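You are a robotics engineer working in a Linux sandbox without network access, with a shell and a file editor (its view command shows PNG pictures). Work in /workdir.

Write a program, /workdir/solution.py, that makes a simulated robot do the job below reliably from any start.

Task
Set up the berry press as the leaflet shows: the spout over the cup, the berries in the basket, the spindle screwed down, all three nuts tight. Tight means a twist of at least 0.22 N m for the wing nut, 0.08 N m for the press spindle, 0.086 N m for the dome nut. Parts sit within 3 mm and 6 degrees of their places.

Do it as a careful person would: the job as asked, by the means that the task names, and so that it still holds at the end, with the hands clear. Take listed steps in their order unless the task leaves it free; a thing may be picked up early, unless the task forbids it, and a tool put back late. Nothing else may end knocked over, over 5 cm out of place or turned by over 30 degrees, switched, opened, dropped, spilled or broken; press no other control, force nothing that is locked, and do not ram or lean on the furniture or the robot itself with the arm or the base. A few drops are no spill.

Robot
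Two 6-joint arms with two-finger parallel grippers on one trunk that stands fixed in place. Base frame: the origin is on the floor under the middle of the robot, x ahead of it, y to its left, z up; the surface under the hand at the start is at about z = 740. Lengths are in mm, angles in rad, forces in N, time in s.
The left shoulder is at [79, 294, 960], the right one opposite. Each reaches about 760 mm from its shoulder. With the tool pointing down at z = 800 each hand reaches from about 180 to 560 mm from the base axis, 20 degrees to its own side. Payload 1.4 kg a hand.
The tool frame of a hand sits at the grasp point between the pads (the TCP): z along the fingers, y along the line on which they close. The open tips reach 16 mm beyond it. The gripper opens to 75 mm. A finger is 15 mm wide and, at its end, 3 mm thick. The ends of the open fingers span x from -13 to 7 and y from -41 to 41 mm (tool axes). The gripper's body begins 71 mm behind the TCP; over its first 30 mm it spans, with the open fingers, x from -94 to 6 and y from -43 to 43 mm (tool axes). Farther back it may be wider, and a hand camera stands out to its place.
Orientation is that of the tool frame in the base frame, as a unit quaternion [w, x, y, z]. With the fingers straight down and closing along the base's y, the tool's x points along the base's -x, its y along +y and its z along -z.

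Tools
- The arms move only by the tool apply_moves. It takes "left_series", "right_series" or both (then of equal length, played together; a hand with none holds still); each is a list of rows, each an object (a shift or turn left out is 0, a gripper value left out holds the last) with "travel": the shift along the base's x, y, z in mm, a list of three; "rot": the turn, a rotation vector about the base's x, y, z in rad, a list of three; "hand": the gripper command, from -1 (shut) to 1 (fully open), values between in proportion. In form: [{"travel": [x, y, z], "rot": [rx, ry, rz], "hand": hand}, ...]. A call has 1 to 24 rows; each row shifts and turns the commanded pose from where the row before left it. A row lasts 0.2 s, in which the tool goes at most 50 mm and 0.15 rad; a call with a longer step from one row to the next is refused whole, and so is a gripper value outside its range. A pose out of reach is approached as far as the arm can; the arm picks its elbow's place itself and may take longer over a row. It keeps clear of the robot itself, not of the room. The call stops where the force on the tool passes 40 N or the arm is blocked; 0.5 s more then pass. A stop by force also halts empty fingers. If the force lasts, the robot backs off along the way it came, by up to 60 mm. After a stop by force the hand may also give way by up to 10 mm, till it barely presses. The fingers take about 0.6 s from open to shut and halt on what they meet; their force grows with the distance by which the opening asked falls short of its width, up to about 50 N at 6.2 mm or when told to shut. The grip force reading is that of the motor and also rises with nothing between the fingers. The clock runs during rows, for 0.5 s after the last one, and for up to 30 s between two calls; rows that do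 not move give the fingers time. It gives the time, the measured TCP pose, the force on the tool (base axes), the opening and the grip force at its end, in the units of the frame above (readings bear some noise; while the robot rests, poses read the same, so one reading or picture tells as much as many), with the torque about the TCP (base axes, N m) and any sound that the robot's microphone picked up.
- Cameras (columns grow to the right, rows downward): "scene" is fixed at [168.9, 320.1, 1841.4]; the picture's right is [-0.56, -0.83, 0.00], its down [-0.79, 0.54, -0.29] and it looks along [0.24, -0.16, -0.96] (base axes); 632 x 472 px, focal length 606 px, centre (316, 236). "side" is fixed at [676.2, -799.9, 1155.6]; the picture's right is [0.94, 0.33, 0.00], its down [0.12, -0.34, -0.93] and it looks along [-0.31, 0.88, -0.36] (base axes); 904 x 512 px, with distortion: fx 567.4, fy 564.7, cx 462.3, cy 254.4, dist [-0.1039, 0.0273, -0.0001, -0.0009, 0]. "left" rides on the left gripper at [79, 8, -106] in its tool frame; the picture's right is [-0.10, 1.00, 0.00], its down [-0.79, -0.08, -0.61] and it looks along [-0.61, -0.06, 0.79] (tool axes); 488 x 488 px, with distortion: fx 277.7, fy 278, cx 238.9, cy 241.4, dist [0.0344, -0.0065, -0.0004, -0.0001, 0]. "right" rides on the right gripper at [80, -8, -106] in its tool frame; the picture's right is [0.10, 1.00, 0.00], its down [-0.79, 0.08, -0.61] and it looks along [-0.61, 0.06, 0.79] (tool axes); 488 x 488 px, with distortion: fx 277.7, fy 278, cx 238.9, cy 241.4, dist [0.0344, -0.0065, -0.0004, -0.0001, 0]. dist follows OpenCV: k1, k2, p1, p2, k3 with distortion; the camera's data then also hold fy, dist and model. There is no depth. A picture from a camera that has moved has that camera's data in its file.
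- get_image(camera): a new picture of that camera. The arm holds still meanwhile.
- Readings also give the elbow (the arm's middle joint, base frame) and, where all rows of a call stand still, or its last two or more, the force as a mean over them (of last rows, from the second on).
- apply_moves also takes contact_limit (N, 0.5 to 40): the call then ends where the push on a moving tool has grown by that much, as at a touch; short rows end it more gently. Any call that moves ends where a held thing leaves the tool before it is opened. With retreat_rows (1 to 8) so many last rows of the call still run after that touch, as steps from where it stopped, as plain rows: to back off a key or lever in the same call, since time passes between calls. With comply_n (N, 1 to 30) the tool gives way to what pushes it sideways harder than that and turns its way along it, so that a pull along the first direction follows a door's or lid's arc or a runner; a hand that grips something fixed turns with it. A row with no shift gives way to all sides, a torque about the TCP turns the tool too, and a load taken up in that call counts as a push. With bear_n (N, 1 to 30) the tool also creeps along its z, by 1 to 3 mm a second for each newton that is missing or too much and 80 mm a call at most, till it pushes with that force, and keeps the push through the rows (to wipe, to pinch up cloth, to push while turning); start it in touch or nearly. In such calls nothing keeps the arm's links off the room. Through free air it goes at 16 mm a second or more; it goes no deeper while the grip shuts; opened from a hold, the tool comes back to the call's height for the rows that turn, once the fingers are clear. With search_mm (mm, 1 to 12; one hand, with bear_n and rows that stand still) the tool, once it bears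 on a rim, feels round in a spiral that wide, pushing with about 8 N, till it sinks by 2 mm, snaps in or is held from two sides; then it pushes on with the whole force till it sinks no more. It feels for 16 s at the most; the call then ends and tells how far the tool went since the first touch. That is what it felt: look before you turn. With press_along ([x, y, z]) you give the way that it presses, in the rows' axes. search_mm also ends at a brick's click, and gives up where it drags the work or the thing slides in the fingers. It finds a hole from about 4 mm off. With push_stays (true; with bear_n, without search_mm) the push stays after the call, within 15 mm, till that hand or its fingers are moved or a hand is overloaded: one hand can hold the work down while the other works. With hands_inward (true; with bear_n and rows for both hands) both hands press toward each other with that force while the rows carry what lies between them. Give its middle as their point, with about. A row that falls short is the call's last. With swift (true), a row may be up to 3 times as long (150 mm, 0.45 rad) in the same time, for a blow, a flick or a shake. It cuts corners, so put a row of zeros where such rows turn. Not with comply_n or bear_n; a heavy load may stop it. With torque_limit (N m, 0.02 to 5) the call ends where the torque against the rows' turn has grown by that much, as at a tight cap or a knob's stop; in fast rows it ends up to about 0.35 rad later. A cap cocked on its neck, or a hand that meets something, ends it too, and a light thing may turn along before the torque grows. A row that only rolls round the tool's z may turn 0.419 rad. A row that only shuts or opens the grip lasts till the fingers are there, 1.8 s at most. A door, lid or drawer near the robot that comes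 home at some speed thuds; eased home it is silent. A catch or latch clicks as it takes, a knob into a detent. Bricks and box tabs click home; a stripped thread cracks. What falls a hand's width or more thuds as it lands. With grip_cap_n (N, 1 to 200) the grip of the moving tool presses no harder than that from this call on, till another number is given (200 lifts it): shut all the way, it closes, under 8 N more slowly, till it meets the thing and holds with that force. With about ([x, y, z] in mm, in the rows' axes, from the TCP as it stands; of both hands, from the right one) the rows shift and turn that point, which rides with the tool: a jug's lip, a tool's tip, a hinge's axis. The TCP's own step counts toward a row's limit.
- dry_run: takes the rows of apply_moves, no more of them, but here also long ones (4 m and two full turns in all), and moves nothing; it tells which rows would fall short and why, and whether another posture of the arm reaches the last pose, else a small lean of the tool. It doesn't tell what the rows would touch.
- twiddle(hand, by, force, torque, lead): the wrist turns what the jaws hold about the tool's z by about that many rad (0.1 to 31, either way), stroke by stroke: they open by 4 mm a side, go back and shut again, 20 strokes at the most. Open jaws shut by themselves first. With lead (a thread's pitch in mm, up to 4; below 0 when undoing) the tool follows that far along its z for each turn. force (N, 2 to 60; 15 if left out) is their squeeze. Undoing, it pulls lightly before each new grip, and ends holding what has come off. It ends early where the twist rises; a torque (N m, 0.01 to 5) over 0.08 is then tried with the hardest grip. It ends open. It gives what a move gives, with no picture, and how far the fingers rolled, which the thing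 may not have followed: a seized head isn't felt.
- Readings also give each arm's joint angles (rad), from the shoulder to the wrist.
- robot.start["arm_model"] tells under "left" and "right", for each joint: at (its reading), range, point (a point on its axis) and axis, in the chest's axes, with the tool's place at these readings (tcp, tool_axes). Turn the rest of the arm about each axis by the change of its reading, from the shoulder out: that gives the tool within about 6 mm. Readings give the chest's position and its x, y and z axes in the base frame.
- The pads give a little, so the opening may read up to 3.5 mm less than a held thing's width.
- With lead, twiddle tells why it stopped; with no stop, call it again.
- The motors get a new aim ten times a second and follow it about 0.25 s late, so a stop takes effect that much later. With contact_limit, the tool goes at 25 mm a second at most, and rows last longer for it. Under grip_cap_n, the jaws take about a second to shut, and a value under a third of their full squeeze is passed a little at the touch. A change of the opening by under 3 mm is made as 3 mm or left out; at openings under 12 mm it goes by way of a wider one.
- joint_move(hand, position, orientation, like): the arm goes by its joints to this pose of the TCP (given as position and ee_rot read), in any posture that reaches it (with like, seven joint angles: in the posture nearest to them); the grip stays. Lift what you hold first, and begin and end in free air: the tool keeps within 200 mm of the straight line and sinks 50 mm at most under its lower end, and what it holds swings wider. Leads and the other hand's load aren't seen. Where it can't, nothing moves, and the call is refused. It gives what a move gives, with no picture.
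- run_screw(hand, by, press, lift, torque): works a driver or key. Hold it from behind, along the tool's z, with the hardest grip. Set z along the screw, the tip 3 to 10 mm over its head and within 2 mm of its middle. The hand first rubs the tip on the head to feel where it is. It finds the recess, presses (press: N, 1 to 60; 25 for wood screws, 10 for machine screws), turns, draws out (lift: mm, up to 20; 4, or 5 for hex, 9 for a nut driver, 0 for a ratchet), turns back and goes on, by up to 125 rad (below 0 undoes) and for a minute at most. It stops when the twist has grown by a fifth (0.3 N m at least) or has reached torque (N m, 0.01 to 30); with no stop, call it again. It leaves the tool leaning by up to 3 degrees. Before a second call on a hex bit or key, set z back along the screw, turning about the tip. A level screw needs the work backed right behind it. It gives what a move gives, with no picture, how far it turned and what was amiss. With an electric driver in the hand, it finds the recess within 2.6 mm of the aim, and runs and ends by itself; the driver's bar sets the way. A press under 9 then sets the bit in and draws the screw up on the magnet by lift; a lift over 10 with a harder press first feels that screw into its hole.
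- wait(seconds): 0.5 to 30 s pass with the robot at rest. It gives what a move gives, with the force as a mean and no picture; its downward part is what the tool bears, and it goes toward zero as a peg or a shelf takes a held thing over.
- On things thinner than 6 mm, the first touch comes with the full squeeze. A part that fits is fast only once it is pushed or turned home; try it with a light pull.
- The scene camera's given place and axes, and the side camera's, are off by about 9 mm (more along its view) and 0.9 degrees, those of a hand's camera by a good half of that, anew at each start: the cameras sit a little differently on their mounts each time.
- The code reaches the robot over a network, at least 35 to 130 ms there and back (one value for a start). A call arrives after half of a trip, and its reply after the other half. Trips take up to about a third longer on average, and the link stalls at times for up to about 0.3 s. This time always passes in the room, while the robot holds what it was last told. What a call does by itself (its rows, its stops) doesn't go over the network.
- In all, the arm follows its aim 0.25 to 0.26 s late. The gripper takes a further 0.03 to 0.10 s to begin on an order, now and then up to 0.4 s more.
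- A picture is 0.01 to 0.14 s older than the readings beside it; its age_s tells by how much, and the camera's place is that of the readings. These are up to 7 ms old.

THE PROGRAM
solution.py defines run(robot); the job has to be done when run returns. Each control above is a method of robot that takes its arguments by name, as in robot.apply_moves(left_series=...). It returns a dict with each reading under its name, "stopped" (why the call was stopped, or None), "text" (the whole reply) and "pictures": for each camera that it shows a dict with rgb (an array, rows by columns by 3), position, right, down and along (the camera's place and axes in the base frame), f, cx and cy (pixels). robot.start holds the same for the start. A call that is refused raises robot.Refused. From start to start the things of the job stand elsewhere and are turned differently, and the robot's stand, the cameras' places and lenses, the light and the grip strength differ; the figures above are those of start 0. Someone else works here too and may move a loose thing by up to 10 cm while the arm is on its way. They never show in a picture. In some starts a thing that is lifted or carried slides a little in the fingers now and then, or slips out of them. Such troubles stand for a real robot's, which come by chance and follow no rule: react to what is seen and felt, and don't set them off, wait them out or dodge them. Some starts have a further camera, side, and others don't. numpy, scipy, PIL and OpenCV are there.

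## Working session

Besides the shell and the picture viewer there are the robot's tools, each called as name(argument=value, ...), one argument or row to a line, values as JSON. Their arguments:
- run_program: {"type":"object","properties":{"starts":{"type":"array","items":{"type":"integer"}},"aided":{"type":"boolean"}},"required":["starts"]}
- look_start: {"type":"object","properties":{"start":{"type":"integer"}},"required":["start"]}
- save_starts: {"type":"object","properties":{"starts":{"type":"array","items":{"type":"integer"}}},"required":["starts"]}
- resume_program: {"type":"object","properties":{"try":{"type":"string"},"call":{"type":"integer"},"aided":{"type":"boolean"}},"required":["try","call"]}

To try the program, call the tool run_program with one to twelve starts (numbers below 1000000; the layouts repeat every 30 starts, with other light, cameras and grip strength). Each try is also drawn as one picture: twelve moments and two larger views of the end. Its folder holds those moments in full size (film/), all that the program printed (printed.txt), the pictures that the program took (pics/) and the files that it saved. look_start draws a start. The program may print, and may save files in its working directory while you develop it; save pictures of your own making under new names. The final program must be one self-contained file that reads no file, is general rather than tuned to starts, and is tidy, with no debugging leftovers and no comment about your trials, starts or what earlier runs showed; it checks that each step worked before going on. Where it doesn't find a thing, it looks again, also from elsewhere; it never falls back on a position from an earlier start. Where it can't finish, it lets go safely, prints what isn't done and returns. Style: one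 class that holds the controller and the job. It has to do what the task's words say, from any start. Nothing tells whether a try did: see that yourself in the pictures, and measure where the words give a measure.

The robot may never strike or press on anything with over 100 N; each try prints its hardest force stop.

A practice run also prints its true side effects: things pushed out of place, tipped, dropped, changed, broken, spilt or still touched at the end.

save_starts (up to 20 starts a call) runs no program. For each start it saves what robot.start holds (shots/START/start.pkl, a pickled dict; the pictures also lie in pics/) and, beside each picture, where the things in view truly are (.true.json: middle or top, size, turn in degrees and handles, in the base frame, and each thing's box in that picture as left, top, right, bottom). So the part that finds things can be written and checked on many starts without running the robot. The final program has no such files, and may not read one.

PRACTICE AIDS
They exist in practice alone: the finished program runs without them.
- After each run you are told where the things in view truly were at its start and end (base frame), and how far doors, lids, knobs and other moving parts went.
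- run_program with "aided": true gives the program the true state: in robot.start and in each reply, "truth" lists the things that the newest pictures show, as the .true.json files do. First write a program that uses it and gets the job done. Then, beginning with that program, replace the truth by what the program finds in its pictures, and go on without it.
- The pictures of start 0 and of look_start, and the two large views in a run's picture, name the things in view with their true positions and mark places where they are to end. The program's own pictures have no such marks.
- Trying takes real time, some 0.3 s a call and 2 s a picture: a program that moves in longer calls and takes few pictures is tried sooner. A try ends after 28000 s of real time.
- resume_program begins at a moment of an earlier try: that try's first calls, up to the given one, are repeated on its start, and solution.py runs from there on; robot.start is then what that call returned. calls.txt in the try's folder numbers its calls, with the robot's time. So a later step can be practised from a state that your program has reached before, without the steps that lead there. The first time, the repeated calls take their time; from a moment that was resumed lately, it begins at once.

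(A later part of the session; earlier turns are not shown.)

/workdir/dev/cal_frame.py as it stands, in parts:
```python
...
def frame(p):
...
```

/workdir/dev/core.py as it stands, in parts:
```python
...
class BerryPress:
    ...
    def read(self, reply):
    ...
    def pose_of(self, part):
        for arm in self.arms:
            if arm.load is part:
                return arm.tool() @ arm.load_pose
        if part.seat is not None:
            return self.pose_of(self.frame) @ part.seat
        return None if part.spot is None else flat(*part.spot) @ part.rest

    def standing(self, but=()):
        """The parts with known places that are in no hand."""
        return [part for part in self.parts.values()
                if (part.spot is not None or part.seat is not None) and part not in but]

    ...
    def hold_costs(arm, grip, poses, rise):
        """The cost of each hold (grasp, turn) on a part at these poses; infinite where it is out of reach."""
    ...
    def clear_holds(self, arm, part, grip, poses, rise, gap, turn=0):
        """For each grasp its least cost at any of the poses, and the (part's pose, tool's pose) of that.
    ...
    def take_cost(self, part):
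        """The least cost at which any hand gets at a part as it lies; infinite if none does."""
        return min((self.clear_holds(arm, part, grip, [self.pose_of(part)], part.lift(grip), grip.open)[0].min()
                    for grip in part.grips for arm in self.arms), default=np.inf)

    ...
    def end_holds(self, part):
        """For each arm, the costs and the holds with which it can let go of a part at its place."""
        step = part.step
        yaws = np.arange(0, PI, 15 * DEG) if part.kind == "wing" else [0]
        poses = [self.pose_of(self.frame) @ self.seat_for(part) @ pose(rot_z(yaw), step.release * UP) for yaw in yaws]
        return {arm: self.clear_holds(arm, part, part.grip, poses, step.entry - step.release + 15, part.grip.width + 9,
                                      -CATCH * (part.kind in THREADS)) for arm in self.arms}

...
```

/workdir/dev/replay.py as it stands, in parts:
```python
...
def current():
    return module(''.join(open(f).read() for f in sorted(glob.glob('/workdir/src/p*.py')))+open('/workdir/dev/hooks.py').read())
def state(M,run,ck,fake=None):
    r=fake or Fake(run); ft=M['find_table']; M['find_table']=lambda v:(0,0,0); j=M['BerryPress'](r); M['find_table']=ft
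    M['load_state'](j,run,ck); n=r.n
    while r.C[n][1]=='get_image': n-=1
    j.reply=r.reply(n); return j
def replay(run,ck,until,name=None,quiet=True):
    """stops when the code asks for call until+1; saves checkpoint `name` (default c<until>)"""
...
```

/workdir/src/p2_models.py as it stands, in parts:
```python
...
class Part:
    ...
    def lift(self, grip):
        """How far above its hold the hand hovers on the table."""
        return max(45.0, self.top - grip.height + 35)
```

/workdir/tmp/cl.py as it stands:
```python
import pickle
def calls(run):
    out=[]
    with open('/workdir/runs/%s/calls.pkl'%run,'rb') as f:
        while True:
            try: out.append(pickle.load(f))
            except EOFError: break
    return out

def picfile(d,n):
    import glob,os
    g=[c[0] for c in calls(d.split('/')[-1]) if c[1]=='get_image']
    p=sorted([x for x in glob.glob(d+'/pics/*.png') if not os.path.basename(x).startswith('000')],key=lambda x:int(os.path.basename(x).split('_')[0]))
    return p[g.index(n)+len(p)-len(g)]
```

```bash
cd /workdir && grep -n "PULLS\|Trouble\|DONE\|relay" runs/057_start185/out.txt | head -80; ls runs/057_start185 | head -30; cat dev/replay.py
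```

```text
110:Trouble: the left arm was stopped: stopped in row 7 (left hand): the held thing left the tool; the commanded pose is now the measured one
140:Trouble: the left arm was stopped: stopped in row 4 (left hand): the held thing left the tool; the commanded pose is now the measured one
199:PULLS [384.4  100.62   0.37] [('left', 80.0, 48, np.float64(80.0))] []
214:   relay 2 16.368717254348837
300:   relay 2 14.967422646890615
338:PULLS [438.17 152.74   0.49] [('left', -80.0, 192, np.float64(60.0))] []
461:   relay 2 14.290211160536849
549:   no relay
550:   no relay
551:   no relay
552:Trouble: no hand can carry the spindle
553:   no relay
554:   no relay
555:   no relay
556:Trouble: no hand can carry the spindle
557:   no relay
558:   no relay
559:   no relay
560:Trouble: no hand can carry the spindle
561:   no relay
562:   no relay
563:   no relay
564:Trouble: no hand can carry the spindle
565:   no relay
566:   no relay
567:   no relay
568:Trouble: no hand can carry the spindle
569:   no relay
570:   no relay
571:   no relay
572:Trouble: no hand can carry the spindle
573:   no relay
574:   no relay
575:   no relay
576:Trouble: no hand can carry the spindle
577:   no relay
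578:   no relay
579:   no relay
580:Trouble: no hand can carry the spindle
calls.pkl
calls.txt
ck
film
film.png
fits
out.txt
ov
pics
printed.txt
solution.py
# exec this. replay(run, ck, until) -> j in the state just after call `until` (old=True: the run's own code, then state moved into the current code)
import sys,os,json,glob,pickle,io,contextlib,numpy as np,cv2
exec(open('/workdir/tmp/cl.py').read())
class Stop(BaseException): pass
class Refused(Exception): pass
def loadpic(f):
    d=json.load(open(f[:-4]+'.json')); d['rgb']=cv2.imread(f)[:,:,::-1].copy(); return d
class Fake:
    Refused=Refused
    def __init__(s,run):
        s.d=glob.glob('/workdir/runs/%s*'%run)[0]; s.C={c[0]:c for c in calls(s.d.split('/')[-1])}; s.n=0; s.until=1e9; s.t=0; s.truth=None
        st=int(s.d.split('start')[-1]); s.start=pickle.load(open('/workdir/shots/%d/start.pkl'%(st%30),'rb'))
        g=[n for n,c in s.C.items() if c[1]=='get_image']
        p=sorted([x for x in glob.glob(s.d+'/pics/*.png') if not os.path.basename(x).startswith('000')],key=lambda x:int(os.path.basename(x).split('_')[0]))
        s.pics=dict(zip(g[::-1],p[::-1]))
    def reply(s,n):
        _,k,kw,r=s.C[n]; r=dict(r)
        if k=='get_image': r['pictures']={kw['camera']:loadpic(s.pics[n])}
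        if r.get('truth'): s.truth=r['truth']
        s.t=r.get('time_s',s.t); return r
    def __getattr__(s,k):
        def g(**kw):
            if s.n>=s.until: raise Stop()
            if s.C[s.n+1][1]!=k:
                if k=='joint_move': raise Refused()
                raise RuntimeError('diverged at %d: %s vs %s'%(s.n+1,k,s.C[s.n+1][1]))
            s.n+=1; return s.reply(s.n)
        return g
def module(src):
    src=src.replace("sys.stdout = open('out.txt', 'w', buffering=1)","").replace("BerryPress.note = _note","")
    M={'__name__':'m'}; exec(compile(src,'m','exec'),M); M['dbg']=lambda *a: print(*a) if a[0]!='DONE' else None; return M
def current():
    return module(''.join(open(f).read() for f in sorted(glob.glob('/workdir/src/p*.py')))+open('/workdir/dev/hooks.py').read())
def state(M,run,ck,fake=None):
    r=fake or Fake(run); ft=M['find_table']; M['find_table']=lambda v:(0,0,0); j=M['BerryPress'](r); M['find_table']=ft
    M['load_state'](j,run,ck); n=r.n
    while r.C[n][1]=='get_image': n-=1
    j.reply=r.reply(n); return j
def replay(run,ck,until,name=None,quiet=True):
    """stops when the code asks for call until+1; saves checkpoint `name` (default c<until>)"""
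    r=Fake(run); M=module(open(r.d+'/solution.py').read()); j=state(M,run,ck,r); r.until=until
    todo=list(M['STEPS']); todo=todo[todo.index(ck[:-5])+1:] if ck!='survey' else todo
    with contextlib.redirect_stdout(io.StringIO() if quiet else sys.stdout):
        try:
            for p in todo: j.persist(j.mount,j.parts[p])
        except Stop: pass
        here=os.getcwd(); os.chdir(r.d); M['save_state'](j,name or 'c%d'%until); os.chdir(here)
def at(M,run,call):
    """current code, in the state just after `call` of the run"""
    d=glob.glob('/workdir/runs/%s*'%run)[0]
    if not os.path.exists(d+'/ck/c%d.pkl'%call):
        cks=[(int(l.split(' call ')[1].split()[0]),l[11:].split(' call')[0]) for l in open(d+'/out.txt') if l.startswith('CHECKPOINT')]
        replay(run,max(c for c in cks if c[0]<=call)[1],call)
    return state(M,run,'c%d'%call)
def draw(view,items,f='/workdir/tmp/a.jpg',sc=2):
    im=cv2.resize(view.rgb[:,:,::-1],None,fx=sc,fy=sc,interpolation=cv2.INTER_CUBIC)
    for px,col in zip(items,[(0,255,0),(255,255,0),(255,0,255),(0,255,255)]*5):
        for u,v in px: cv2.circle(im,(int(((u+.5)*sc-.5)*16),int(((v+.5)*sc-.5)*16)),10,col,-1,cv2.LINE_AA,4)
    if f: cv2.imwrite(f,im,[1,88])
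    return im
```

```bash
cd /workdir && cat src/p7_handle.py
```

```text
    # ------------------------------------------------------------ taking and putting down

    def take(self, arm, part, grip, grasp):
        """Takes a part; grasp is the tool's pose in its frame. Returns False if it lies too unlike what was planned for."""
        lift, planned = part.lift(grip) * UP, self.pose_of(part)

        def slack(T):
            return arm.slack(np.array([T @ grasp, shifted(T @ grasp, lift)])).min()

        self.make_way(arm)
        for _ in range(3):
            self.travel(arm, shifted(self.pose_of(part) @ grasp, lift), grip.open)
            T = self.pinpoint(arm, part)
            if T is None:
                part.trust = 0
                raise Trouble("the %s is not where it was" % part.name)
            if norm(offset(T, planned) * (1, 1, 0, 0, 0, 100)) > 20 or slack(T) < min(0.6 * slack(planned), 0.09):
                return False
            miss = offset(shifted(T @ grasp, lift), arm.tool())
            if norm(miss[:2]) < 12 and norm(miss[3:]) < 0.2:
                break
        ray = unit(T[:3, 3] - (arm.tool() @ arm.mount)[:3, 3])
        lead = self.straight(arm, arm.tool(), shifted(T @ grasp, 0.6 * lift), 15)
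        lead += [arm.solve(shifted(T @ grasp, h * UP)) for h in np.arange(0.6 * lift[2] - 8, 14, -8)]
        if grip.grounded and part.seat is None:
            self.peck(arm, T @ grasp, 8, lead)
            error = self.depth_error(ray, arm.tool()[2, 3] - (T @ grasp)[2, 3], 3)
            T = shifted(T, error)
            dbg("   touch", error)
            if norm(offset(arm.tool(), T @ grasp)[:2]) > 2:
                self.peck(arm, T @ grasp)
        else:
            self.land(arm, T @ grasp, lead, 2.5)
        self.pick_up(arm, part, grip, T, grasp)
        return True

    def pick_up(self, arm, part, grip, T, grasp):
        """Shuts the fingers on a part at the pose T, and lifts it."""
        dbg("   at grasp", show(offset(arm.tool(), T @ grasp)))
        self.fingers(arm, 0, grip.squeeze)
        dbg("   gap", arm.gap, show(offset(arm.tool(), T @ grasp)), self.force(arm))
        if not grip.fits(arm.gap):
            part.trust = 0
            raise Trouble("the fingers missed the " + part.name)
        held = inv(arm.tool()) @ T
        if part.seat is None:
            part.origin = T
        arm.load, arm.grip, part.spot, part.seat = part, grip, None, None
        arm.load_pose = arm.load_guess = shifted(held, (0, -(held @ grasp)[1, 3], 0))
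        self.rise(arm, 0.5 * part.lift(grip))

    def feel_load(self, arm, view):
        """Finds from a picture how the load sits between the fingers, in which it may have slid."""
        part, tool = arm.load, arm.tool()
        across = unit(tool[:3, 1] * (1, 1, 0))
        axes = np.transpose([np.cross(across, UP), across, UP])
        guess, turn = tool @ arm.load_guess, 0.02 if part.turns < 24 else 0.001
        others = self.screens(view, part, guess)
        if view.samples(part.solids, guess, others)[3].sum() < 40:
            return
        T, share = self.refit(view, part, guess, (2, 0.7, 0.6 if arm.grip.grounded else 1.2), 0.02, turn, axes)
        poses = [turned(guess, tool[:3, 3], angle * tool[:3, 1]) for angle in np.arange(-24, 25, 3) * DEG * (part.kind != "berries")]
        found = view.search(part.solids, poses, disc_of_shifts(12, 1.2) @ axes[:, [0, 2, 1]].T, others)
        start = max(found, key=lambda item: item[0] - 0.2 * norm(offset(item[1], guess)[3:]))[1]
        slid, slid_share = self.refit(view, part, start, (1.5, 0.7, 1.5), 0.04, turn, axes)
        if slid_share > max(1.2 * share, part.enough) + 0.07 + 0.6 * norm(offset(slid, guess)[3:]):
            dbg("   SLID", show(offset(slid, guess)))
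            arm.load_pose = arm.load_guess = inv(tool) @ slid
        elif share > part.enough:
            arm.load_pose = inv(tool) @ T

    def let_go(self, arm, spare, rise):
        """Opens the fingers and lifts the hand off. Returns the pose at which the part was left."""
        T = self.pose_of(arm.load)
        for _ in range(3):
            self.fingers(arm, min(arm.grip.width + spare, 75))
            if arm.gap > arm.grip.width + 4:
                arm.load = None
                self.rise(arm, rise)
                return T
            self.rise(arm, 6)
        raise Trouble("the fingers do not let go of the " + arm.load.name)

    def put_down(self, arm, T, tool):
        """Sets the load on the table at the pose T, with the tool at about this pose."""
        part = arm.load
        self.travel(arm, shifted(tool, 18 * UP))
        self.feel_load(arm, self.look(arm))
        goal = turned(T, T[:3, 3], yaw_of(self.pose_of(part) @ inv(T)) * UP) @ inv(arm.load_pose)
        self.slide(arm, shifted(goal, -5 * UP), 6)
        dbg("   put", show(offset(arm.tool(), goal)), self.force(arm))
        left = self.let_go(arm, arm.grip.spare, part.lift(arm.grip)) @ inv(part.rest)
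        part.spot = np.array([*left[:2, 3], yaw_of(left)])
        self.unsettle(part, 5, 0.1)

    def set_down(self, arm):
        """Puts the load on the best free spot that the hand can reach as it holds it, or else back where it lay."""
        part, grip = arm.load, copy(arm.grip)
        grip.grasps, grip.strains = (part.alike @ inv(arm.load_pose))[None], np.zeros(1)
        spots, spot_costs = self.free_spots(part)
        for height in (0, 4, 10, 20):
            poses = shifted(spots, height * UP)
            costs = self.hold_costs(arm, grip, poses, part.lift(grip))[:, 0]
            for i in np.argsort(costs.min(1) + spot_costs)[:150]:
                option = self.clear_hold(arm, part, poses[i], grip.grasps[0], costs[i], part.lift(grip), grip.open)
                if option:
                    return self.put_down(arm, spots[i], option[1])
        tools = part.origin @ grip.grasps[0]
        self.put_down(arm, part.origin, tools[arm.slack(tools).argmax()])

    def set_aside(self, part, keep_out):
        """Moves a part to a free spot outside these outlines."""
        leg = self.plan_carry(part, {arm: (np.zeros(len(part.grip.grasps)), {}) for arm in self.arms}, keep_out)
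        dbg("ASIDE", part.name, leg.arm.name, leg.place[:3, 3])
        if self.take(leg.arm, part, leg.grip, leg.grasp):
            self.put_down(leg.arm, leg.place, leg.tool)

    def stand_up(self, part):
        """Turns a fallen part back so far that it comes to stand when it is let go, and finds it anew."""
        poses = self.free_spots(part)[0] @ inv(part.rest) @ part.tipped(max(part.tilt - 87, 20))
        ends = {arm: self.clear_holds(arm, part, part.grip, poses, 45, part.grip.open) for arm in self.arms}
        leg = self.bring(part, lambda: ends)
        part.lie(0)
        self.put_down(leg.arm, leg.place, leg.tool)
        self.find_again([part])

    # ------------------------------------------------------------ fitting

    def seat_for(self, part):
        """Where in the frame a part is to end."""
        return pose(p=np.add(part.step.place, self.parts[part.step.on].seat[:3, 3] if part.step.on else 0))

    def end_holds(self, part):
        """For each arm, the costs and the holds with which it can let go of a part at its place."""
        step = part.step
        yaws = np.arange(0, PI, 15 * DEG) if part.kind == "wing" else [0]
        poses = [self.pose_of(self.frame) @ self.seat_for(part) @ pose(rot_z(yaw), step.release * UP) for yaw in yaws]
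        return {arm: self.clear_holds(arm, part, part.grip, poses, step.entry - step.release + 15, part.grip.width + 9,
                                      -CATCH * (part.kind in THREADS)) for arm in self.arms}

    def bring(self, part, ends):
        """Takes a part for the last leg of its way to one of ends(), by way of the table where need be. Returns that leg."""
        for _ in range(9):
            leg = _, arm, grip, grasp, T, tool, last = self.plan_carry(part, ends())
            dbg("PLAN", part.name, arm.name, "last" if last else T[:3, 3], "lean %.0f %.0f" % tuple(np.arctan2(-t[2, 0], -t[2, 2]) / DEG for t in (self.pose_of(part) @ grasp, tool)), arm.solve(tool), self.robot.t)
            arm.tried.append(self.pose_of(part) @ grasp)
            taken = self.take(arm, part, grip, grasp)
            arm.tried.pop()
            if taken:
                arm.tried.append(tool)
                if last:
                    return leg
                self.put_down(arm, T, tool)
        raise Trouble("the %s could not be brought to its place" % part.name)

    def vantage(self, arm, goal):
        """A pose of the tool near goal, and turned like it, from which the frame is seen past the load."""
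        best = self.outlook(arm, goal), goal
        for distance, height in product((35, 60, 85, 110), (0, 25)):
            if best[0] > GOOD_SIGHT or not arm.load and best[0] > FAIR_SIGHT:
                break
            for heading in np.arange(12) * PI / 6:
                T = shifted(goal, rot_z(heading) @ (distance, 0, height))
                if arm.slack(T) > 0.1 and self.room(arm, [arm.solve(T)], arm.gap)[0] > 8:
                    best = max(best, (self.outlook(arm, T) - distance / 4, T), key=lambda option: option[0])
        dbg("   vantage %.0f %.0f" % (self.outlook(arm, goal), best[0]), offset(best[1], goal)[:3])
        return best[1]

    def visit_press(self, arm, goal, gap=None):
        """Takes the tool to the pose goal by the frame, and makes sure on the way where the frame is."""
        goal = inv(self.pose_of(self.frame)) @ goal
        for again in (False, True):
            if again:
                self.find_again([self.frame])
            self.make_way(arm)
            self.travel(arm, self.vantage(arm, self.pose_of(self.frame) @ goal), gap)
            if self.sight(arm, self.look(arm), self.frame, hopeless=0.25) is not None:
                break
        goal = arm.bias @ self.pose_of(self.frame) @ goal
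        if norm(offset(goal, arm.tool())[:3]) > 25:
            self.travel(arm, goal)

    def look_at_press(self, arm, name=None):
        """Finds the frame in a new picture, and the named part on it. Returns the view and the frame's pose."""
        view = self.look(arm)
        self.sight(arm, view, self.frame)
        frame = arm.bias @ self.pose_of(self.frame)
        if name:
            part = self.parts[name]
            T, share = self.refit(view, part, frame @ part.seat, (1.2, 1.2, 0.5), 0.005, 0.01 if part.turns < 24 else 0.001)
            if share > 0.3:
                part.seat[:2, 3] = (inv(frame) @ T)[:2, 3]
        return view, frame

    def aim_at_seat(self, arm, yaw):
        """From a new picture, the tool's pose that has the load on its seat with this turn."""
        view, frame = self.look_at_press(arm, arm.load.step.on)
        self.feel_load(arm, view)
        return frame @ self.seat_for(arm.load) @ pose(rot_z(yaw)) @ inv(arm.load_pose)

    def line_up(self, arm, yaw):
        """Hovers with the load over what takes it. Returns the tool's pose for the seat."""
        height = arm.load.step.entry + 11
        tool = self.pose_of(self.frame) @ self.seat_for(arm.load) @ pose(rot_z(yaw)) @ inv(arm.load_pose)
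        self.visit_press(arm, shifted(tool, height * UP))
        for _ in range(3):
            tool = self.aim_at_seat(arm, yaw)
            miss = offset(shifted(tool, height * UP), arm.tool())
            dbg("   line up", show(miss))
            if norm(miss[:2]) < 4 and norm(miss[3:]) < 0.035 and abs(miss[2]) < 6:
                break
            self.follow(arm, [arm.solve(shifted(tool, (height + h) * UP)) for h in (7, 4, 1.5, 0)])
        return tool

    def peck(self, arm, rim, depth=5, lead=()):
        """Comes straight down from a little above the pose rim, and bears lightly on what is there."""
        now = arm.tool()
        if now[2, 3] < rim[2, 3] + 6:
            self.follow(arm, [arm.solve(shifted(now, h * UP)) for h in np.arange(rim[2, 3] - now[2, 3] + 9, 0, -6)[::-1]])
            self.resync(arm)
            lead = self.straight(arm, arm.tool(), shifted(rim, 12 * UP), 15)
        self.follow(arm, [*lead, *(arm.solve(shifted(rim, h * UP)) for h in (11, 7, 4, 1.5, -0.5, -0.6 * depth, -depth))])

    @staticmethod
    def depth_error(ray, height, doubt):
        """How far off a thing is that was felt this much higher than seen, given the doubt about its depth along ray."""
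        height, spread = np.clip(height, -7, 7), doubt ** 2 * ray[2] * ray
        return np.append(spread[:2] * height / (spread[2] + 0.7), height)

    def wiggle(self, arm, radius):
        """Presses the load down lightly while it circles and rocks a little."""
        T, centre, path = arm.tool(), self.pose_of(arm.load)[:3, 3], []
        for k in range(1, 18):
            u = min(k / 8, (17 - k) / 3, 1) * rot_z(k * 2 * PI / 6.5)[:, 0]
            path.append(arm.solve(shifted(turned(T, centre, 1.5 * DEG * u), radius * u)))
        self.follow(arm, path, force=-3 * UP)

    def sink(self, arm, z):
        """Lowers the load till the tool is at this height or goes no farther."""
        for _ in range(4):
            before = arm.tool()[2, 3]
            if before < z + 0.5:
                break
            self.slide(arm, shifted(arm.tool(), (z - before - 3) * UP), 6)
            if arm.tool()[2, 3] > z + 0.5:
                self.wiggle(arm, 1.5)
            dbg("   sink", arm.tool()[2, 3] - z, self.force(arm))
            if arm.tool()[2, 3] > before - 1:
                break

    def work_in(self, arm, yaw):
        """Feels the load into what takes it, and turns it onto its thread if it has one."""
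        part, step = arm.load, arm.load.step
        tool = self.line_up(arm, yaw)
        ray = unit(self.pose_of(part)[:3, 3] - (arm.tool() @ arm.mount)[:3, 3])
        ahead = unit(ray * (1, 1, 0))
        way = step.entry - step.release
        margin = min(way / 2, 2 * step.play)
        for a, b in SEARCH:
            self.peck(arm, shifted(tool, step.entry * UP + a * ahead + b * np.cross(UP, ahead)))
            dbg("   pecked", show(offset(arm.tool(), tool))[:3])
            if part.kind == "berries":
                tips = apply(inv(arm.load_pose), 15 * UP)[2]
                self.slide(arm, shifted(tool, max(step.release, step.entry + 4 - tips) * UP), 6)
            elif way:
                self.wiggle(arm, 3)
                if arm.tool()[2, 3] < tool[2, 3] + step.entry - margin:
                    self.sink(arm, tool[2, 3] + step.release)
            dbg("   work in", a, b, show(offset(arm.tool(), tool)), "entry", step.entry, self.force(arm))
            tool = self.aim_at_seat(arm, yaw)
            miss = offset(arm.tool(), tool)
            dbg("   seen", show(miss))
            sunk = way and miss[2] < step.release + max(margin, way / 4)
            if part.kind in THREADS:
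                if norm(miss[:2]) < (8 if sunk else 3) and self.catch_thread(arm):
                    return
            elif sunk and norm(miss[:2]) < np.clip(way - 3, step.play + 1.2, 8):
                return
            if miss[2] > step.entry - 3:
                tool = shifted(tool, self.depth_error(ray, miss[2] - step.entry, 2 if part.size < 30 else 1))
        raise Trouble("the %s does not go in" % part.name)

    def centre(self, arm):
        """Shifts the seated load within its play toward its place in the frame, lest the plays of the parts add up."""
        part, frame = arm.load, arm.bias @ self.pose_of(self.frame)
        seen = (self.pose_of(part)[:2, 3] + (frame @ self.seat_for(part))[:2, 3]) / 2
        way = apply(frame, part.step.place)[:2] - seen
        dbg("   centre", way)
        if norm(way) > 0.7:
            self.slide(arm, shifted(arm.tool(), (*2.3 * unit(way), 0)), 1)

    def inspect(self, part, arm=None):
        """Looks at a part on the frame, first from where this arm is. Returns how far it lies from its seat.

        That is a shift, a lean and a turn. A part that isn't seen from any side counts as lost.
        """
        spread, turn = (0.5, 0.5, 3) if part.kind in THREADS else (1.5, 1.5, 2), 0.03 if part.turns < 24 else 0.001
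        marks, eyes = apply(self.pose_of(part), part.cloud[::9]), []
        for k in range(5):
            if k or not arm:
                arm = self.go_look(marks, np.ones(len(marks)), eyes)[0]
            if self.outlook(arm, arm.tool()) < FAIR_SIGHT:
                continue
            view, frame = self.look_at_press(arm)
            T = frame @ part.seat
            if part.kind == "berries":
                seen = view.shows_colour(part, grid_of(shifted(T, 38 * UP), 14, 14, 2), self.screens(view, part, T))
            else:
                T, share = self.refit(view, part, T, spread, 0.015, turn)
                if share < 0.7 and part.kind not in THREADS:
                    askew, askew_share = view.fit_askew(part.solids, T, turn, self.screens(view, part, T))
                    dbg("   askew %.2f %.2f" % (share, askew_share), show(offset(askew, T)))
                    if askew_share > share + 0.25:
                        T, share = askew, askew_share
                seen = share > part.enough
            if part.kind == "pan":
                seen &= any(score > SPOUT for score, _ in view.spout_turns(part, T, 0.02, self.screens(view, part, T)))
            if seen:
                seat = inv(frame) @ T
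                part.seat, part.trust = pose(rot_z(yaw_of(seat)), seat[:3, 3]), SURE
                dbg("   SEAT", part.name, show(np.r_[offset(seat, self.seat_for(part))[:3], lean_of(seat), 0, yaw_of(seat)]))
                return np.append(offset(seat, self.seat_for(part))[:3], (lean_of(seat), yaw_of(seat)))
        self.lose(part)
        raise Trouble("the %s is not seen in its place" % part.name)

    def sits_right(self, part, arm=None):
        """Whether a part without a thread is seen to be home in its seat."""
        *aside, height, lean, turn = self.inspect(part, arm)
        centred = norm(aside) < np.clip(part.step.entry / 2, part.step.play + 1.2, 8)
        return centred and height < 2.5 and lean < 4 * DEG and (part.turns > 1 or abs(turn) < 3.2 * DEG)
```

```bash
cd /workdir && cat src/p2_models.py
```

```text
# ---------------------------------------------------------------- the parts and the fingers
# Each part has its origin at the middle of its underside. The frame's origin lies under the
# press axis, with the posts along x and the cup toward -y.

POST_X, POST_TOP, SHOULDER, PLATTER, RING_Y = 80.0, 180.6, 152.7, 52.3, -92.8
BASE_PLATE = [(-104.5, 59.7), (-104.5, -60), (-40, -127.5), (40, -127.5), (104.5, -60), (104.5, 59.7)]


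def yoke_solids(z):
    return [prism(box(-93.7, 93.7, -11.9, 11.9), z, z + 15.5, (0.7, 1, 0.5), step=2.5, trim=1),
            Lathe([(11.9, 15.5, 0.6), (11.9, 20.2, 1), (7.4, 20.2, 1), (7.4, 15.5, 0)], pose(p=z * UP), step=1.5),
            *[Lathe([(4.7, 15.6, 1.5)], pose(p=(x, 0, z))) for x in (-POST_X, POST_X)]]


SOLIDS = {
    "frame": [
        prism(BASE_PLATE, 3.5, 12, (0.3, 1, 0), step=4, trim=12),
        Lathe([(22.6, 15.5, 0.5), (22.6, 12, 0.3)], pose(p=(0, RING_Y, 0)), 0, 3),
        Lathe([(25, 12, 0), (25, 45.4, 0), (56.7, 45.4, 0.5), (56.7, PLATTER, 1), (0, PLATTER, 0)], outline=0),
        *[Lathe([(11, 12, 0), (11, 20.6, 0.5), (6.9, 25.4, 0.3), (6.9, SHOULDER, 1), (3.9, SHOULDER, 0.3),
                 (3.9, POST_TOP, 1), (0, POST_TOP, 0)], pose(p=(x, 0, 0)), step=2.5) for x in (-POST_X, POST_X)]],
    "cup": [Lathe([(0, 0, 0), (20.45, 0, 0.5), (24, 31.6, 0.5), (24.3, 33.1, -1), (23.9, 34.15, -1), (22.8, 34.6, -1),
                   (21.75, 34.15, -1), (21.3, 33.1, -1), (21.3, 31.6, 0), (17.2, 3, 0.3), (0, 3, 0)])],
    "pan": [
        Lathe([(0, 0, 0), (49.3, 0, 0.5), (50, 20, 1), (46.9, 20, 1), (46.9, 4.2, 0.5), (3.7, 4.2, 0.5),
               (3.7, 11, 1), (0, 11, 0)], step=2.5),
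        prism(box(-9, 9, -82, -50), 1.3, 3.8, (0.5, 0.3, 0)),
        *[prism(box(x, x + 3, -82, -50), 3.8, 13, (0, 1, 0.5)) for x in (-9, 6)]],
    "disc": [Lathe([(5.3, 0, 0.3), (26.5, 0, 0.6), (26.5, 9.2, 1), (5.3, 9.2, 1.5), (5.3, 0, 0)])],
    "basket": [Lathe([(27.1, 0, 0.3), (30, 0, 0.6), (30, 67, 1), (27.1, 67, 1), (27.1, 0, 0)])],
    "berries": [Lathe([(0, 0, 0), (19.3, 0, -1), (23, 4.1, -1), (24.1, 12.4, -1), (24.4, 25.6, -1), (22.3, 36.3, -1),
                       (13.7, 41, -1), (0, 41.5, 0)])],
    "plate": [Lathe([(0, 0, 0), (26.5, 0, 0.5), (26.5, 9, 1), (10, 9.9, 0.6), (10, 32, 1), (0, 32, 0)])],
    "yoke": yoke_solids(0),
    "wing": [
        Lathe([(0, 0, 0), (9, 0, 0.7), (9.2, 10.3, 1), (4.4, 10.3, 1), (4.4, 2, 0), (0, 2, 0)], step=1.5),
        *[prism([(8 * s, 2.4), (18.2 * s, 7.6), (20.6 * s, 18.8), (13.5 * s, 21.3), (8.3 * s, 11)], -2, 2,
                (1, 1, 1), pose(rot_x(PI / 2)), 1.5) for s in (-1, 1)]],
    "spindle": [Lathe([(0, 0, 0), (5.3, 0, 1), (6.8, 1.5, 0), (6.8, 44.2, 0.3), (13.1, 44.2, 1), (13.1, 56.1, 1),
                       (3.8, 56.1, 0.3), (3.8, 74, 1), (0, 74, 0)], step=1.5)],
    "handle": [
        Lathe([(4.4, 0, 0.5), (13.9, 0, 1), (13.9, 10, 0.6), (4.4, 10, 1), (4.4, 0, 0)], step=1.5),
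        *[Lathe([(3.8, 13, 0), (3.85, 27.1, 0), (5.1, 30.1, 0), (5.1, 36.6, 0), (2.7, 38.5, 0.7), (0, 39, 0)],
                pose(rot_z(k * PI / 2) @ rot_y(PI / 2), (0, 0, 5.2)), step=1.5) for k in range(4)]],
    "dome": [Lathe([(0, 0, 0), (9.5, 0, 1), (9.5, 7.9, 0.5), (9.05, 8.9, 0), (9.05, 12, 0.3), (6.9, 16, 0.3),
                    (4.6, 19.1, 0.3), (0, 19.1, 0)], step=1.2)],
    "leaflet": [prism([(-96, 0), (97, 0), (60, 265), (50, 265)], -210, 210, (1, 1, 1), pose(rot_z(PI / 2) @ rot_x(PI / 2)), 12)],
    "holder": [Lathe([(0, 0, 0), (28, 0, 0.6), (28, 25.8, 1), (7.8, 25.8, 1), (7.8, 4, 0.2), (0, 4, 0)])],
}

# How much brighter, redder and bluer than the table each kind of thing is on the whole, as logarithms.
STEEL, BRASS = (0, -0.12, 0.22), (-0.43, 0.135, -0.4)
TINTS = {"frame": (-0.66, 0.52, 0.16), "cup": (-0.1, -0.12, 0.25), "pan": STEEL, "disc": (-0.14, 0.07, -0.11),
         "basket": (-0.17, -0.03, 0.08), "berries": (-0.52, 0.43, 0.38), "plate": STEEL, "yoke": (-0.79, 0.56, 0.05),
         "wing": BRASS, "spindle": (-0.12, -0.06, 0.14), "handle": (-0.77, -0.04, 0.14), "dome": BRASS,
         "leaflet": (0.22, -0.04, 0.24), "holder": (-0.9, 0.25, 0.08)}

# The share of a kind's edges that has to show for a match to be more likely right than wrong.
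SHARES = {"frame": 0.25, "cup": 0.32, "pan": 0.3, "disc": 0.35, "basket": 0.36, "berries": 0.33, "plate": 0.37, "yoke": 0.27,
          "wing": 0.3, "spindle": 0.29, "handle": 0.28, "dome": 0.38, "leaflet": 0.17, "holder": 0.28}

# The order in which the kinds are sought in a picture: the plainest first, and together those that may be mixed up.
ROUNDS = [["frame"], ["leaflet"], ["yoke", "holder", "handle", "berries", "pan"], ["cup", "plate", "disc", "wing", "dome"],
          ["basket", "spindle"]]

# Sections of a finger in the tool frame: z and thickness at its front, x, y and z of its back edge.
FINGER = [(15, 2.95, 5.1, 0.06, 15), (8, 4.27, -3.5, 0.04, 14.42), (-2, 6.0, -10.56, 0.15, 7.37),
          (-12, 7.85, -16.35, 0.19, 1.09), (-28, 14.51, -24.57, 0.78, -7.79),
          (-44, 21.21, -32.81, 1.35, -16.75), (-56, 26.01, -40.34, 1.82, -25.32)]
ROBOT = Hull(STAND * list(product((-1, 1), repeat=3)))
RAIL = Hull([(x, y, z) for x in (-94, 9) for y in (-110, 110) for z in (-100, -55)])


def finger_solids(gap, pad=0.0):
    """Both fingers at this opening; with pad, widened by that much to mask what lies near them."""
    solids = []
    for s in (-1, 1):
        cuts = [np.array([(7.09, s * (gap / 2 + thick + pad), z + pad), (xb, s * (gap / 2 + yb - pad), zb + pad),
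                          (7.09, s * (gap / 2 + 0.39 - 0.06 * z - pad), z + pad)]) for z, thick, xb, yb, zb in FINGER]
        if pad:
            cuts.append(cuts[-1] + [(0, 0, -2), (-30, 0, -32), (0, 0, -2)])
            solids += [Hull(np.vstack(cuts[:4])), Hull(np.vstack(cuts[3:]))]
            continue
        for a, b in zip(cuts, cuts[1:]):
            lines = [line(p, q, w, 1.5) for p, q, w in zip(a, b, (1, 1, 0.3))]
            solids.append(Hull(np.vstack([a, b]), lines + [line(a[0], a[2], 3, 1.5)] * (a is cuts[0])))
    return solids


def pinch(point, heading, tilt, depth):
    """The tool's pose that has the middle of the pads at point, and the tips depth below it."""
    R = aim(0, tilt)
    ahead, _, height = R @ np.transpose([(7.1, 0, -20), (7.1, 0, 15.3), (-3.5, 0, 14.4), (-11, 0, 7), (-11, 0, -20)])
    tip = height.argmin()
    level = height[tip] + depth
    middle = np.mean([np.interp(level, height[tip::way], ahead[tip::way]) for way in (1, -1)])
    return pose(rot_z(heading), point) @ pose(R, (-middle, 0, -level))


class Grip:
    """A way to pinch a part as it lies on the table.

    The pads go to one of the points, at one of the headings and tilts (in degrees), and the tips reach
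    depth below it; grounded tips then rest on something. The hand comes in open by width + spare.
    """

    def __init__(self, points, headings, depth, width, spare=22, squeeze=200, grounded=True, risk=0,
                 tilts=(-25, -12, 0, 15, 25, 35, 42, 48, 52)):
        self.width, self.spare, self.squeeze, self.grounded, self.risk = width, spare, squeeze, grounded, risk
        self.height, self.open = points[0][2], min(width + spare, 75)
        self.pinches = np.array([pinch(point, np.arctan2(point[1], point[0]) * (width == 3) + heading * DEG, tilt * DEG, depth)
                                 for point in points for heading in headings for tilt in tilts])
        self.grasps = self.strains = None

    def fits(self, gap):
        """Whether the fingers, shut to this opening, have the part between them."""
        return max(self.width - 5, 0.8) < gap < self.width + 4


FAR = dict(grounded=False, tilts=(25, 40, 48, 53, 57, 59, 61))
RIM = [48.5 * rot_z(a * DEG)[:, 0] + 14 * UP for a in range(-45, 226, 15)]
COLLAR = 12.5

# For each part: how many turns leave it alike, its weight, the grip that sets it in its place,
# and shallow or askew grips that only serve to bring it nearer.
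HANDLING = {
    "cup": (24, 0.5, Grip([(0, 0, 22)], [0], 13, 44, 20, 25, False)),
    "pan": (1, 2.1, Grip(RIM, [-90, 90], 7.5, 3, grounded=False)),
    "disc": (24, 0.2, Grip([(0, 0, 5.5)], [0], 5.5, 53, 20)),
    "basket": (24, 1.5, Grip([(0, 0, 50)], [0], 13, 60, 15, grounded=False)),
    "berries": (24, 0.4, Grip([(0, 0, 29)], [0], 6, 47, 24, 5, False)),
    "plate": (24, 0.7, Grip([(0, 0, 21)], [0], 11.5, 20, 18), Grip([(0, 0, 27)], [0], 7, 20, **FAR)),
    "yoke": (2, 4.6, Grip([(x, 0, 9) for x in (0, -30, 30, -60, 60, -84, 84)], [0], 9, 24),
             Grip([(0, 0, 18.5)], range(45, 136, 9), 3, 24, 14, tilts=FAR["tilts"])),
    "wing": (2, 0.2, Grip([(0, 0, 5.5)], [0], 5.5, 18.4), Grip([(0, 0, 5.5)], [-36, -18, 18, 36], 5.5, 18.4, 26),
             *[Grip([(-16.5 - x, 0, 16)], range(-30, 31, 10), 4, 4, risk=0.6 * x, **FAR) for x in (0, 3, 5.5)]),
    "spindle": (24, 1.0, Grip([(COLLAR, 0, 12)], [0, 180], 12, 26, tilts=(-36, -25, -12, 0, 15, 30, 42, 48, 52)),
                Grip([(COLLAR, 0, 12)], [-22, 22, 158, 202], 12, 26, 28),
                Grip([(COLLAR - 1.3, 0, 23)], [*range(-120, -59, 10), *range(60, 121, 10)], 3, 12, **FAR)),
    "handle": (4, 0.5, Grip([(0, 0, 5.5)], [45], 5.5, 27.8, 18)),
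    "dome": (24, 0.2, Grip([(0, 0, 6)], [0], 6, 19)),
}

# The parts that may tip over when they fall: the tilt in degrees at which they then lie, top toward -x,
# the grip that stands them up again, and grips that only serve to turn them or bring them nearer.
STEEP = dict(tilts=(-34, -20, 0, 20, 35, 44, 49, 53))
FALLEN = {
    "cup": (85, Grip([(-2, 0, 22)], [0, 180], 12, 45, 20, 25, False, **STEEP)),
    "basket": (90, Grip([(-10, 0, 30)], [0, 180], 12, 60, 15, grounded=False, **STEEP),
               Grip([(-29, y, 31) for y in (-28.5, 28.5)], range(-36, 37, 12), 6, 2.9, 26, **FAR),
               Grip([(0, 0, 57)], [-90, 90], 8, 67, 8, **FAR)),
    "yoke": (90, Grip([(-17, 0, 12)], [0], 12, 24, 14, tilts=(49, 53)), Grip([(2.4, y, 14) for y in (-30, 30)], [-90, 90], 14, 15.5)),
    "wing": (125, Grip([(-5, 0, 4)], [0, 180], 4, 41, **STEEP)),
    "dome": (93, Grip([(0, 0, 9.5)], [0, 180], 9.5, 19, **STEEP)),
}

# The leaflet's steps: the part that each one sits on and its place from there, the heights above
# that place at which it enters and at which it is let go, and how far it may lie aside.
Step = namedtuple("Step", "on place entry release play")
STEPS = {
    "cup": Step(None, (0, RING_Y, 12), 3.5, 0, 1.5),
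    "pan": Step(None, (0, 0, PLATTER), 6.3, 0, 1.5),
    "disc": Step("pan", (0, 0, 4), 6.8, 0, 1.5),
    "basket": Step("disc", (0, 0, 0), 9.2, 0, 1.5),
    "berries": Step("basket", (0, 0, 9.2), 58, 40, 5),
    "plate": Step("basket", (0, 0, 50.5), 16.5, 0, 1.5),
    "yoke": Step(None, (0, 0, SHOULDER), POST_TOP - SHOULDER, 0, 1.5),
    "wing 1": Step(None, (-POST_X, 0, SHOULDER + 15.5), 12.4, 7.8, 1.5),
    "wing 2": Step(None, (POST_X, 0, SHOULDER + 15.5), 12.4, 7.8, 1.5),
    "spindle": Step(None, (0, 0, SHOULDER - 12), 32.2, 24.3, 1.5),
    "handle": Step("spindle", (0, 0, 56.1), 17.9, 0, 1.5),
    "dome": Step("spindle", (0, 0, 66.9), 7.1, 7.1, 1.5),
}

# The parts that sit loosely one in another round the press axis.
STACK = ("pan", "disc", "basket", "plate")

# A thread's pitch, the twist that makes it tight, the height on the part at which the fingers
# turn it, and the opening at which they go round it.
Thread = namedtuple("Thread", "pitch tight grip open")
THREADS = {"wing": Thread(1.25, 0.22, 7, 50), "spindle": Thread(6.0, 0.08, 48, 40), "dome": Thread(1.25, 0.086, 6, 33)}

# The spindle lies on its side from the start.
SPINDLE_REST = pose(rot_y(81.6 * DEG), (-37, 0, 6.5))


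class Part:
    """A thing on the table. It lies at spot (x, y, yaw), sits at seat in the frame, or is in a hand."""

    def __init__(self, name, slot):
        self.name, self.kind, self.slot = name, name.split()[0], slot
        self.solids, self.tint = SOLIDS[self.kind], np.array(TINTS[self.kind])
        self.step, self.enough = STEPS.get(name), {"frame": 0.42, "cup": 0.42, "berries": 0.27, "spindle": 0.25}.get(name, 0.33)
        self.spot = self.seat = self.origin = None
        self.trust, self.caught, self.fell = 0.0, False, False
        self.points = np.vstack([solid.edges(eye)[:, :3] for solid in self.solids for eye in 900 * np.eye(3)])
        self.cloud = self.points[::len(self.points) // 90 + 1]
        self.size, self.centre = norm(self.points, axis=1).max(), self.points.mean(0)
        self.lie(0)

    def tipped(self, tilt):
        """The pose in which the part touches the table at this tilt, with its middle over the origin."""
        R = rot_z(-PI / 2) @ rot_x(tilt * DEG)
        return pose(R, (*-R[:2, 2] * self.points[:, 2].max() / 2, -(self.points @ R[2]).min()))

    def lie(self, tilt):
        """Sets the tilt at which the part lies on the table, and the grips that go with that. Returns the part."""
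        self.turns, self.weight, *self.grips = HANDLING.get(self.kind, (24 if self.kind == "holder" else 1, 0))
        self.tilt, self.rest, self.yaws = tilt, pose(), self.turns
        self.alike = np.array([pose(rot_z(2 * PI * k / self.turns)) for k in range(1 if tilt else self.turns)])
        if tilt:
            self.rest, self.yaws, self.grips = self.tipped(tilt), 2 if self.kind == "basket" else 1, FALLEN[self.kind][1:]
        elif self.kind == "spindle":
            self.rest, self.yaws = SPINDLE_REST, 1
        self.grip = self.grips[0] if self.grips else None
        self.top = apply(self.rest, self.points)[:, 2].max()
        self.radius = norm(apply(self.rest, self.points)[:, :2], axis=1).max()
        for grip in self.grips:
            grip.grasps = self.alike[:None if grip is self.grip else self.yaws] @ (inv(self.rest) @ grip.pinches)[:, None]
            grip.strains = (self.weight * np.cross(grip.pinches[:, :3, 3], grip.pinches[:, :3, 1])[:, 2] / 170) ** 2 + grip.risk
        return self

    def guises(self):
        """Copies of the part in each way in which it may lie after a fall."""
        return [copy(self).lie(tilt) for tilt in (0, *FALLEN.get(self.kind, ())[:1])]

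    def footprint(self, T):
        """Evenly spaced points round the outline that the part has from above at the pose T."""
        corners = cv2.convexHull(apply(T, self.points)[:, :2].astype(np.float32))[:, 0] @ (1, 1j)
        corners = np.append(corners, corners[0])
        marks = np.append(0, np.cumsum(np.abs(np.diff(corners))))
        return planar(np.interp(np.linspace(0, marks[-1], int(marks[-1] / 25) + 9)[1:], marks, corners))

    def spot_at(self, T):
        """The spot of the part at the pose T, turned as little from its known spot as its symmetry allows."""
        T, known = T @ inv(self.rest), 0 if self.spot is None else self.spot[2]
        return np.array([*T[:2, 3], known + wrap(yaw_of(T) - known, 2 * PI / self.yaws) * (self.yaws < 24)])

    def lift(self, grip):
        """How far above its hold the hand hovers on the table."""
        return max(45.0, self.top - grip.height + 35)
```

```bash
cd /workdir && cat > tmp/t112.py <<'EOF'
exec(open('dev/replay.py').read())
M=current()
j=state(M,'057_start185','wing 2_done')
globals().update({k:v for k,v in M.items() if not k.startswith('__') and k not in ('state','at','replay','draw')})
sp=j.parts['spindle']
print('frame',j.frame.spot,'spindle',sp.spot, sp.trust)
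for p in j.standing(): print(p.name,p.spot, p.seat is not None)
for g in sp.grips:
    for a in j.arms:
        c=j.hold_costs(a,g,[j.pose_of(sp)],sp.lift(g))
        print(a.name,'raw',np.round(np.sort(c.ravel())[:5],1),'clear',np.round(np.sort(j.clear_holds(a,sp,g,[j.pose_of(sp)],sp.lift(g),g.open)[0])[:4],1))
print('take',j.take_cost(sp))
e=j.end_holds(sp)
for a in e: print(a.name,np.round(e[a][0],1))
for ck in ['survey','cup_done','berries_done','plate_done','yoke_done']:
    k=state(M,'057_start185',ck)
    print(ck,k.frame.spot,k.parts['spindle'].spot,k.take_cost(k.parts['spindle']))
EOF
python3 tmp/t112.py; sed -n 325,345p runs/057_start185/out.txt; grep -n "AWKWARD\|RELAY_COST" src/*.py | head
```

```text
frame [383.28 141.01   0.49] spindle [204.29 -17.39  -1.93] 9.299118679519358
frame [383.28 141.01   0.49] False
holder [ 392.04 -111.14   -0.  ] False
leaflet [681.14 325.95  -1.6 ] False
cup None True
pan None True
disc None True
basket None True
berries None True
plate None True
wing 1 None True
wing 2 None True
spindle [204.29 -17.39  -1.93] False
handle [ 279.91 -159.32    0.4 ] False
dome [ 372.2 -277.8    0. ] False
left raw [0.3 0.3 0.8 0.8 1.6] clear [inf inf inf inf]
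right raw [0.3 0.3 0.7 1.  1.8] clear [inf inf inf inf]
left raw [0.3 0.3 0.4 0.4 0.6] clear [inf inf inf inf]
right raw [0.3 0.3 0.3 0.3 0.7] clear [inf inf inf inf]
left raw [0.6 0.6 0.6 0.6 0.6] clear [inf inf inf inf]
right raw [0.7 0.7 0.7 0.8 0.8] clear [inf inf inf inf]
take inf
left [ 2.3  3.5 23.4  inf  inf  inf  inf  inf  inf  inf  inf  inf  inf  inf  6.5  4.7  3.8  3.3]
right [ 2.4  3.4 22.9  inf  inf  inf  inf  inf  inf  inf  inf  inf  inf  inf  inf  inf  inf  inf]
survey [384.38 101.76   0.36] [204.92 -16.77  -1.93] inf
cup_done [384.48 101.6    0.36] [204.86 -16.81  -1.93] inf
berries_done [438.2  152.89   0.49] [205.08 -17.34  -1.93] inf
plate_done [438.17 152.74   0.49] [205.24 -17.33  -1.93] inf
yoke_done [383.24 142.11   0.49] [204.59 -17.5   -1.93] inf
   work in 0 0 [ 0.59 -1.79  0.42  0.02  0.93  0.4 ] entry 16.5 [ 0.3 -0.5  3.7]
   see 0216 frame share 0.74 chi 1.8 [-1.26 -1.14 -0.13 -0.02  0.13 -0.15] 
   see 0216 basket share 0.65 chi 0.0 [-0.63  0.    0.    0.04  0.07 -0.  ] 
   see 0216 plate share 0.56 chi 0.0 [ 1.12 -0.44  0.29 -0.38 -0.3  -0.  ] 
   see 0216 plate share 0.51 chi 0.0 [ 0.08  0.09  0.75 -0.63 -1.84 -0.  ] 
   seen [ 2.8  -0.51  0.11  0.07  0.71  0.64]
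   centre [ 0.35 -0.94]
   see 0220 frame share 0.72 chi 1.4 [-0.85 -1.38  0.17 -0.11  0.1  -0.08] 
   see 0220 plate share 0.46 chi 0.0 [ 0.64 -0.83  1.14  0.05  0.03  0.  ] 
   askew 0.46 0.52 [-0.71  2.12  4.72  1.67 -7.65 -0.09]
   SEAT plate [  0.17  -1.04   1.14   0.05   0.   -44.47]
CHECKPOINT plate_done call 220 t 462.0
cpu 129
PULLS [438.17 152.74   0.49] [('left', -80.0, 192, np.float64(60.0))] []
   vantage 401 401 [0. 0. 0.]
   see 0223 frame share 0.71 chi 4.0 [-1.23 -2.15 -0.19 -0.34  0.15  0.08] 
   see 0224 frame share 0.71 chi 3.7 [-1.23 -2.01 -0.12 -0.31  0.18  0.06] 
   land [-0.15 -0.81  0.59]
   draw 0 [-4.32 -0.79 10.  ] [-14.53  -2.04  -0.  ] [  9.8   0.  -13.8]
   draw 2 [-8.35 -1.5  10.  ] [-13.59  -1.6   -0.  ] [ 14.2   1.5 -13.7]
   draw 6 [-11.54  -2.05  10.  ] [-10.74  -1.27  -0.  ] [ 15.4   1.4 -12. ]
src/p5_control.py:5:RELAY_COST = 9
src/p5_control.py:11:AWKWARD = 8
src/p6_plan.py:216:                rest = (costs[part.grip] + onward[:, None]).min((0, 2)) + spot_costs + RELAY_COST
src/p6_plan.py:252:                if any(leg.cost < RELAY_COST for leg in legs):
src/p6_plan.py:259:            if legs and grip is part.grip and take_costs.min() < AWKWARD:
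src/p9_drag.py:77:        blocked = [part for part, effort in zip(loose, efforts) if self.take_cost(part) > max(effort + 1, AWKWARD)]
src/pb_job.py:8:            if each.grips and each.seat is None and self.take_cost(each) > AWKWARD:
```

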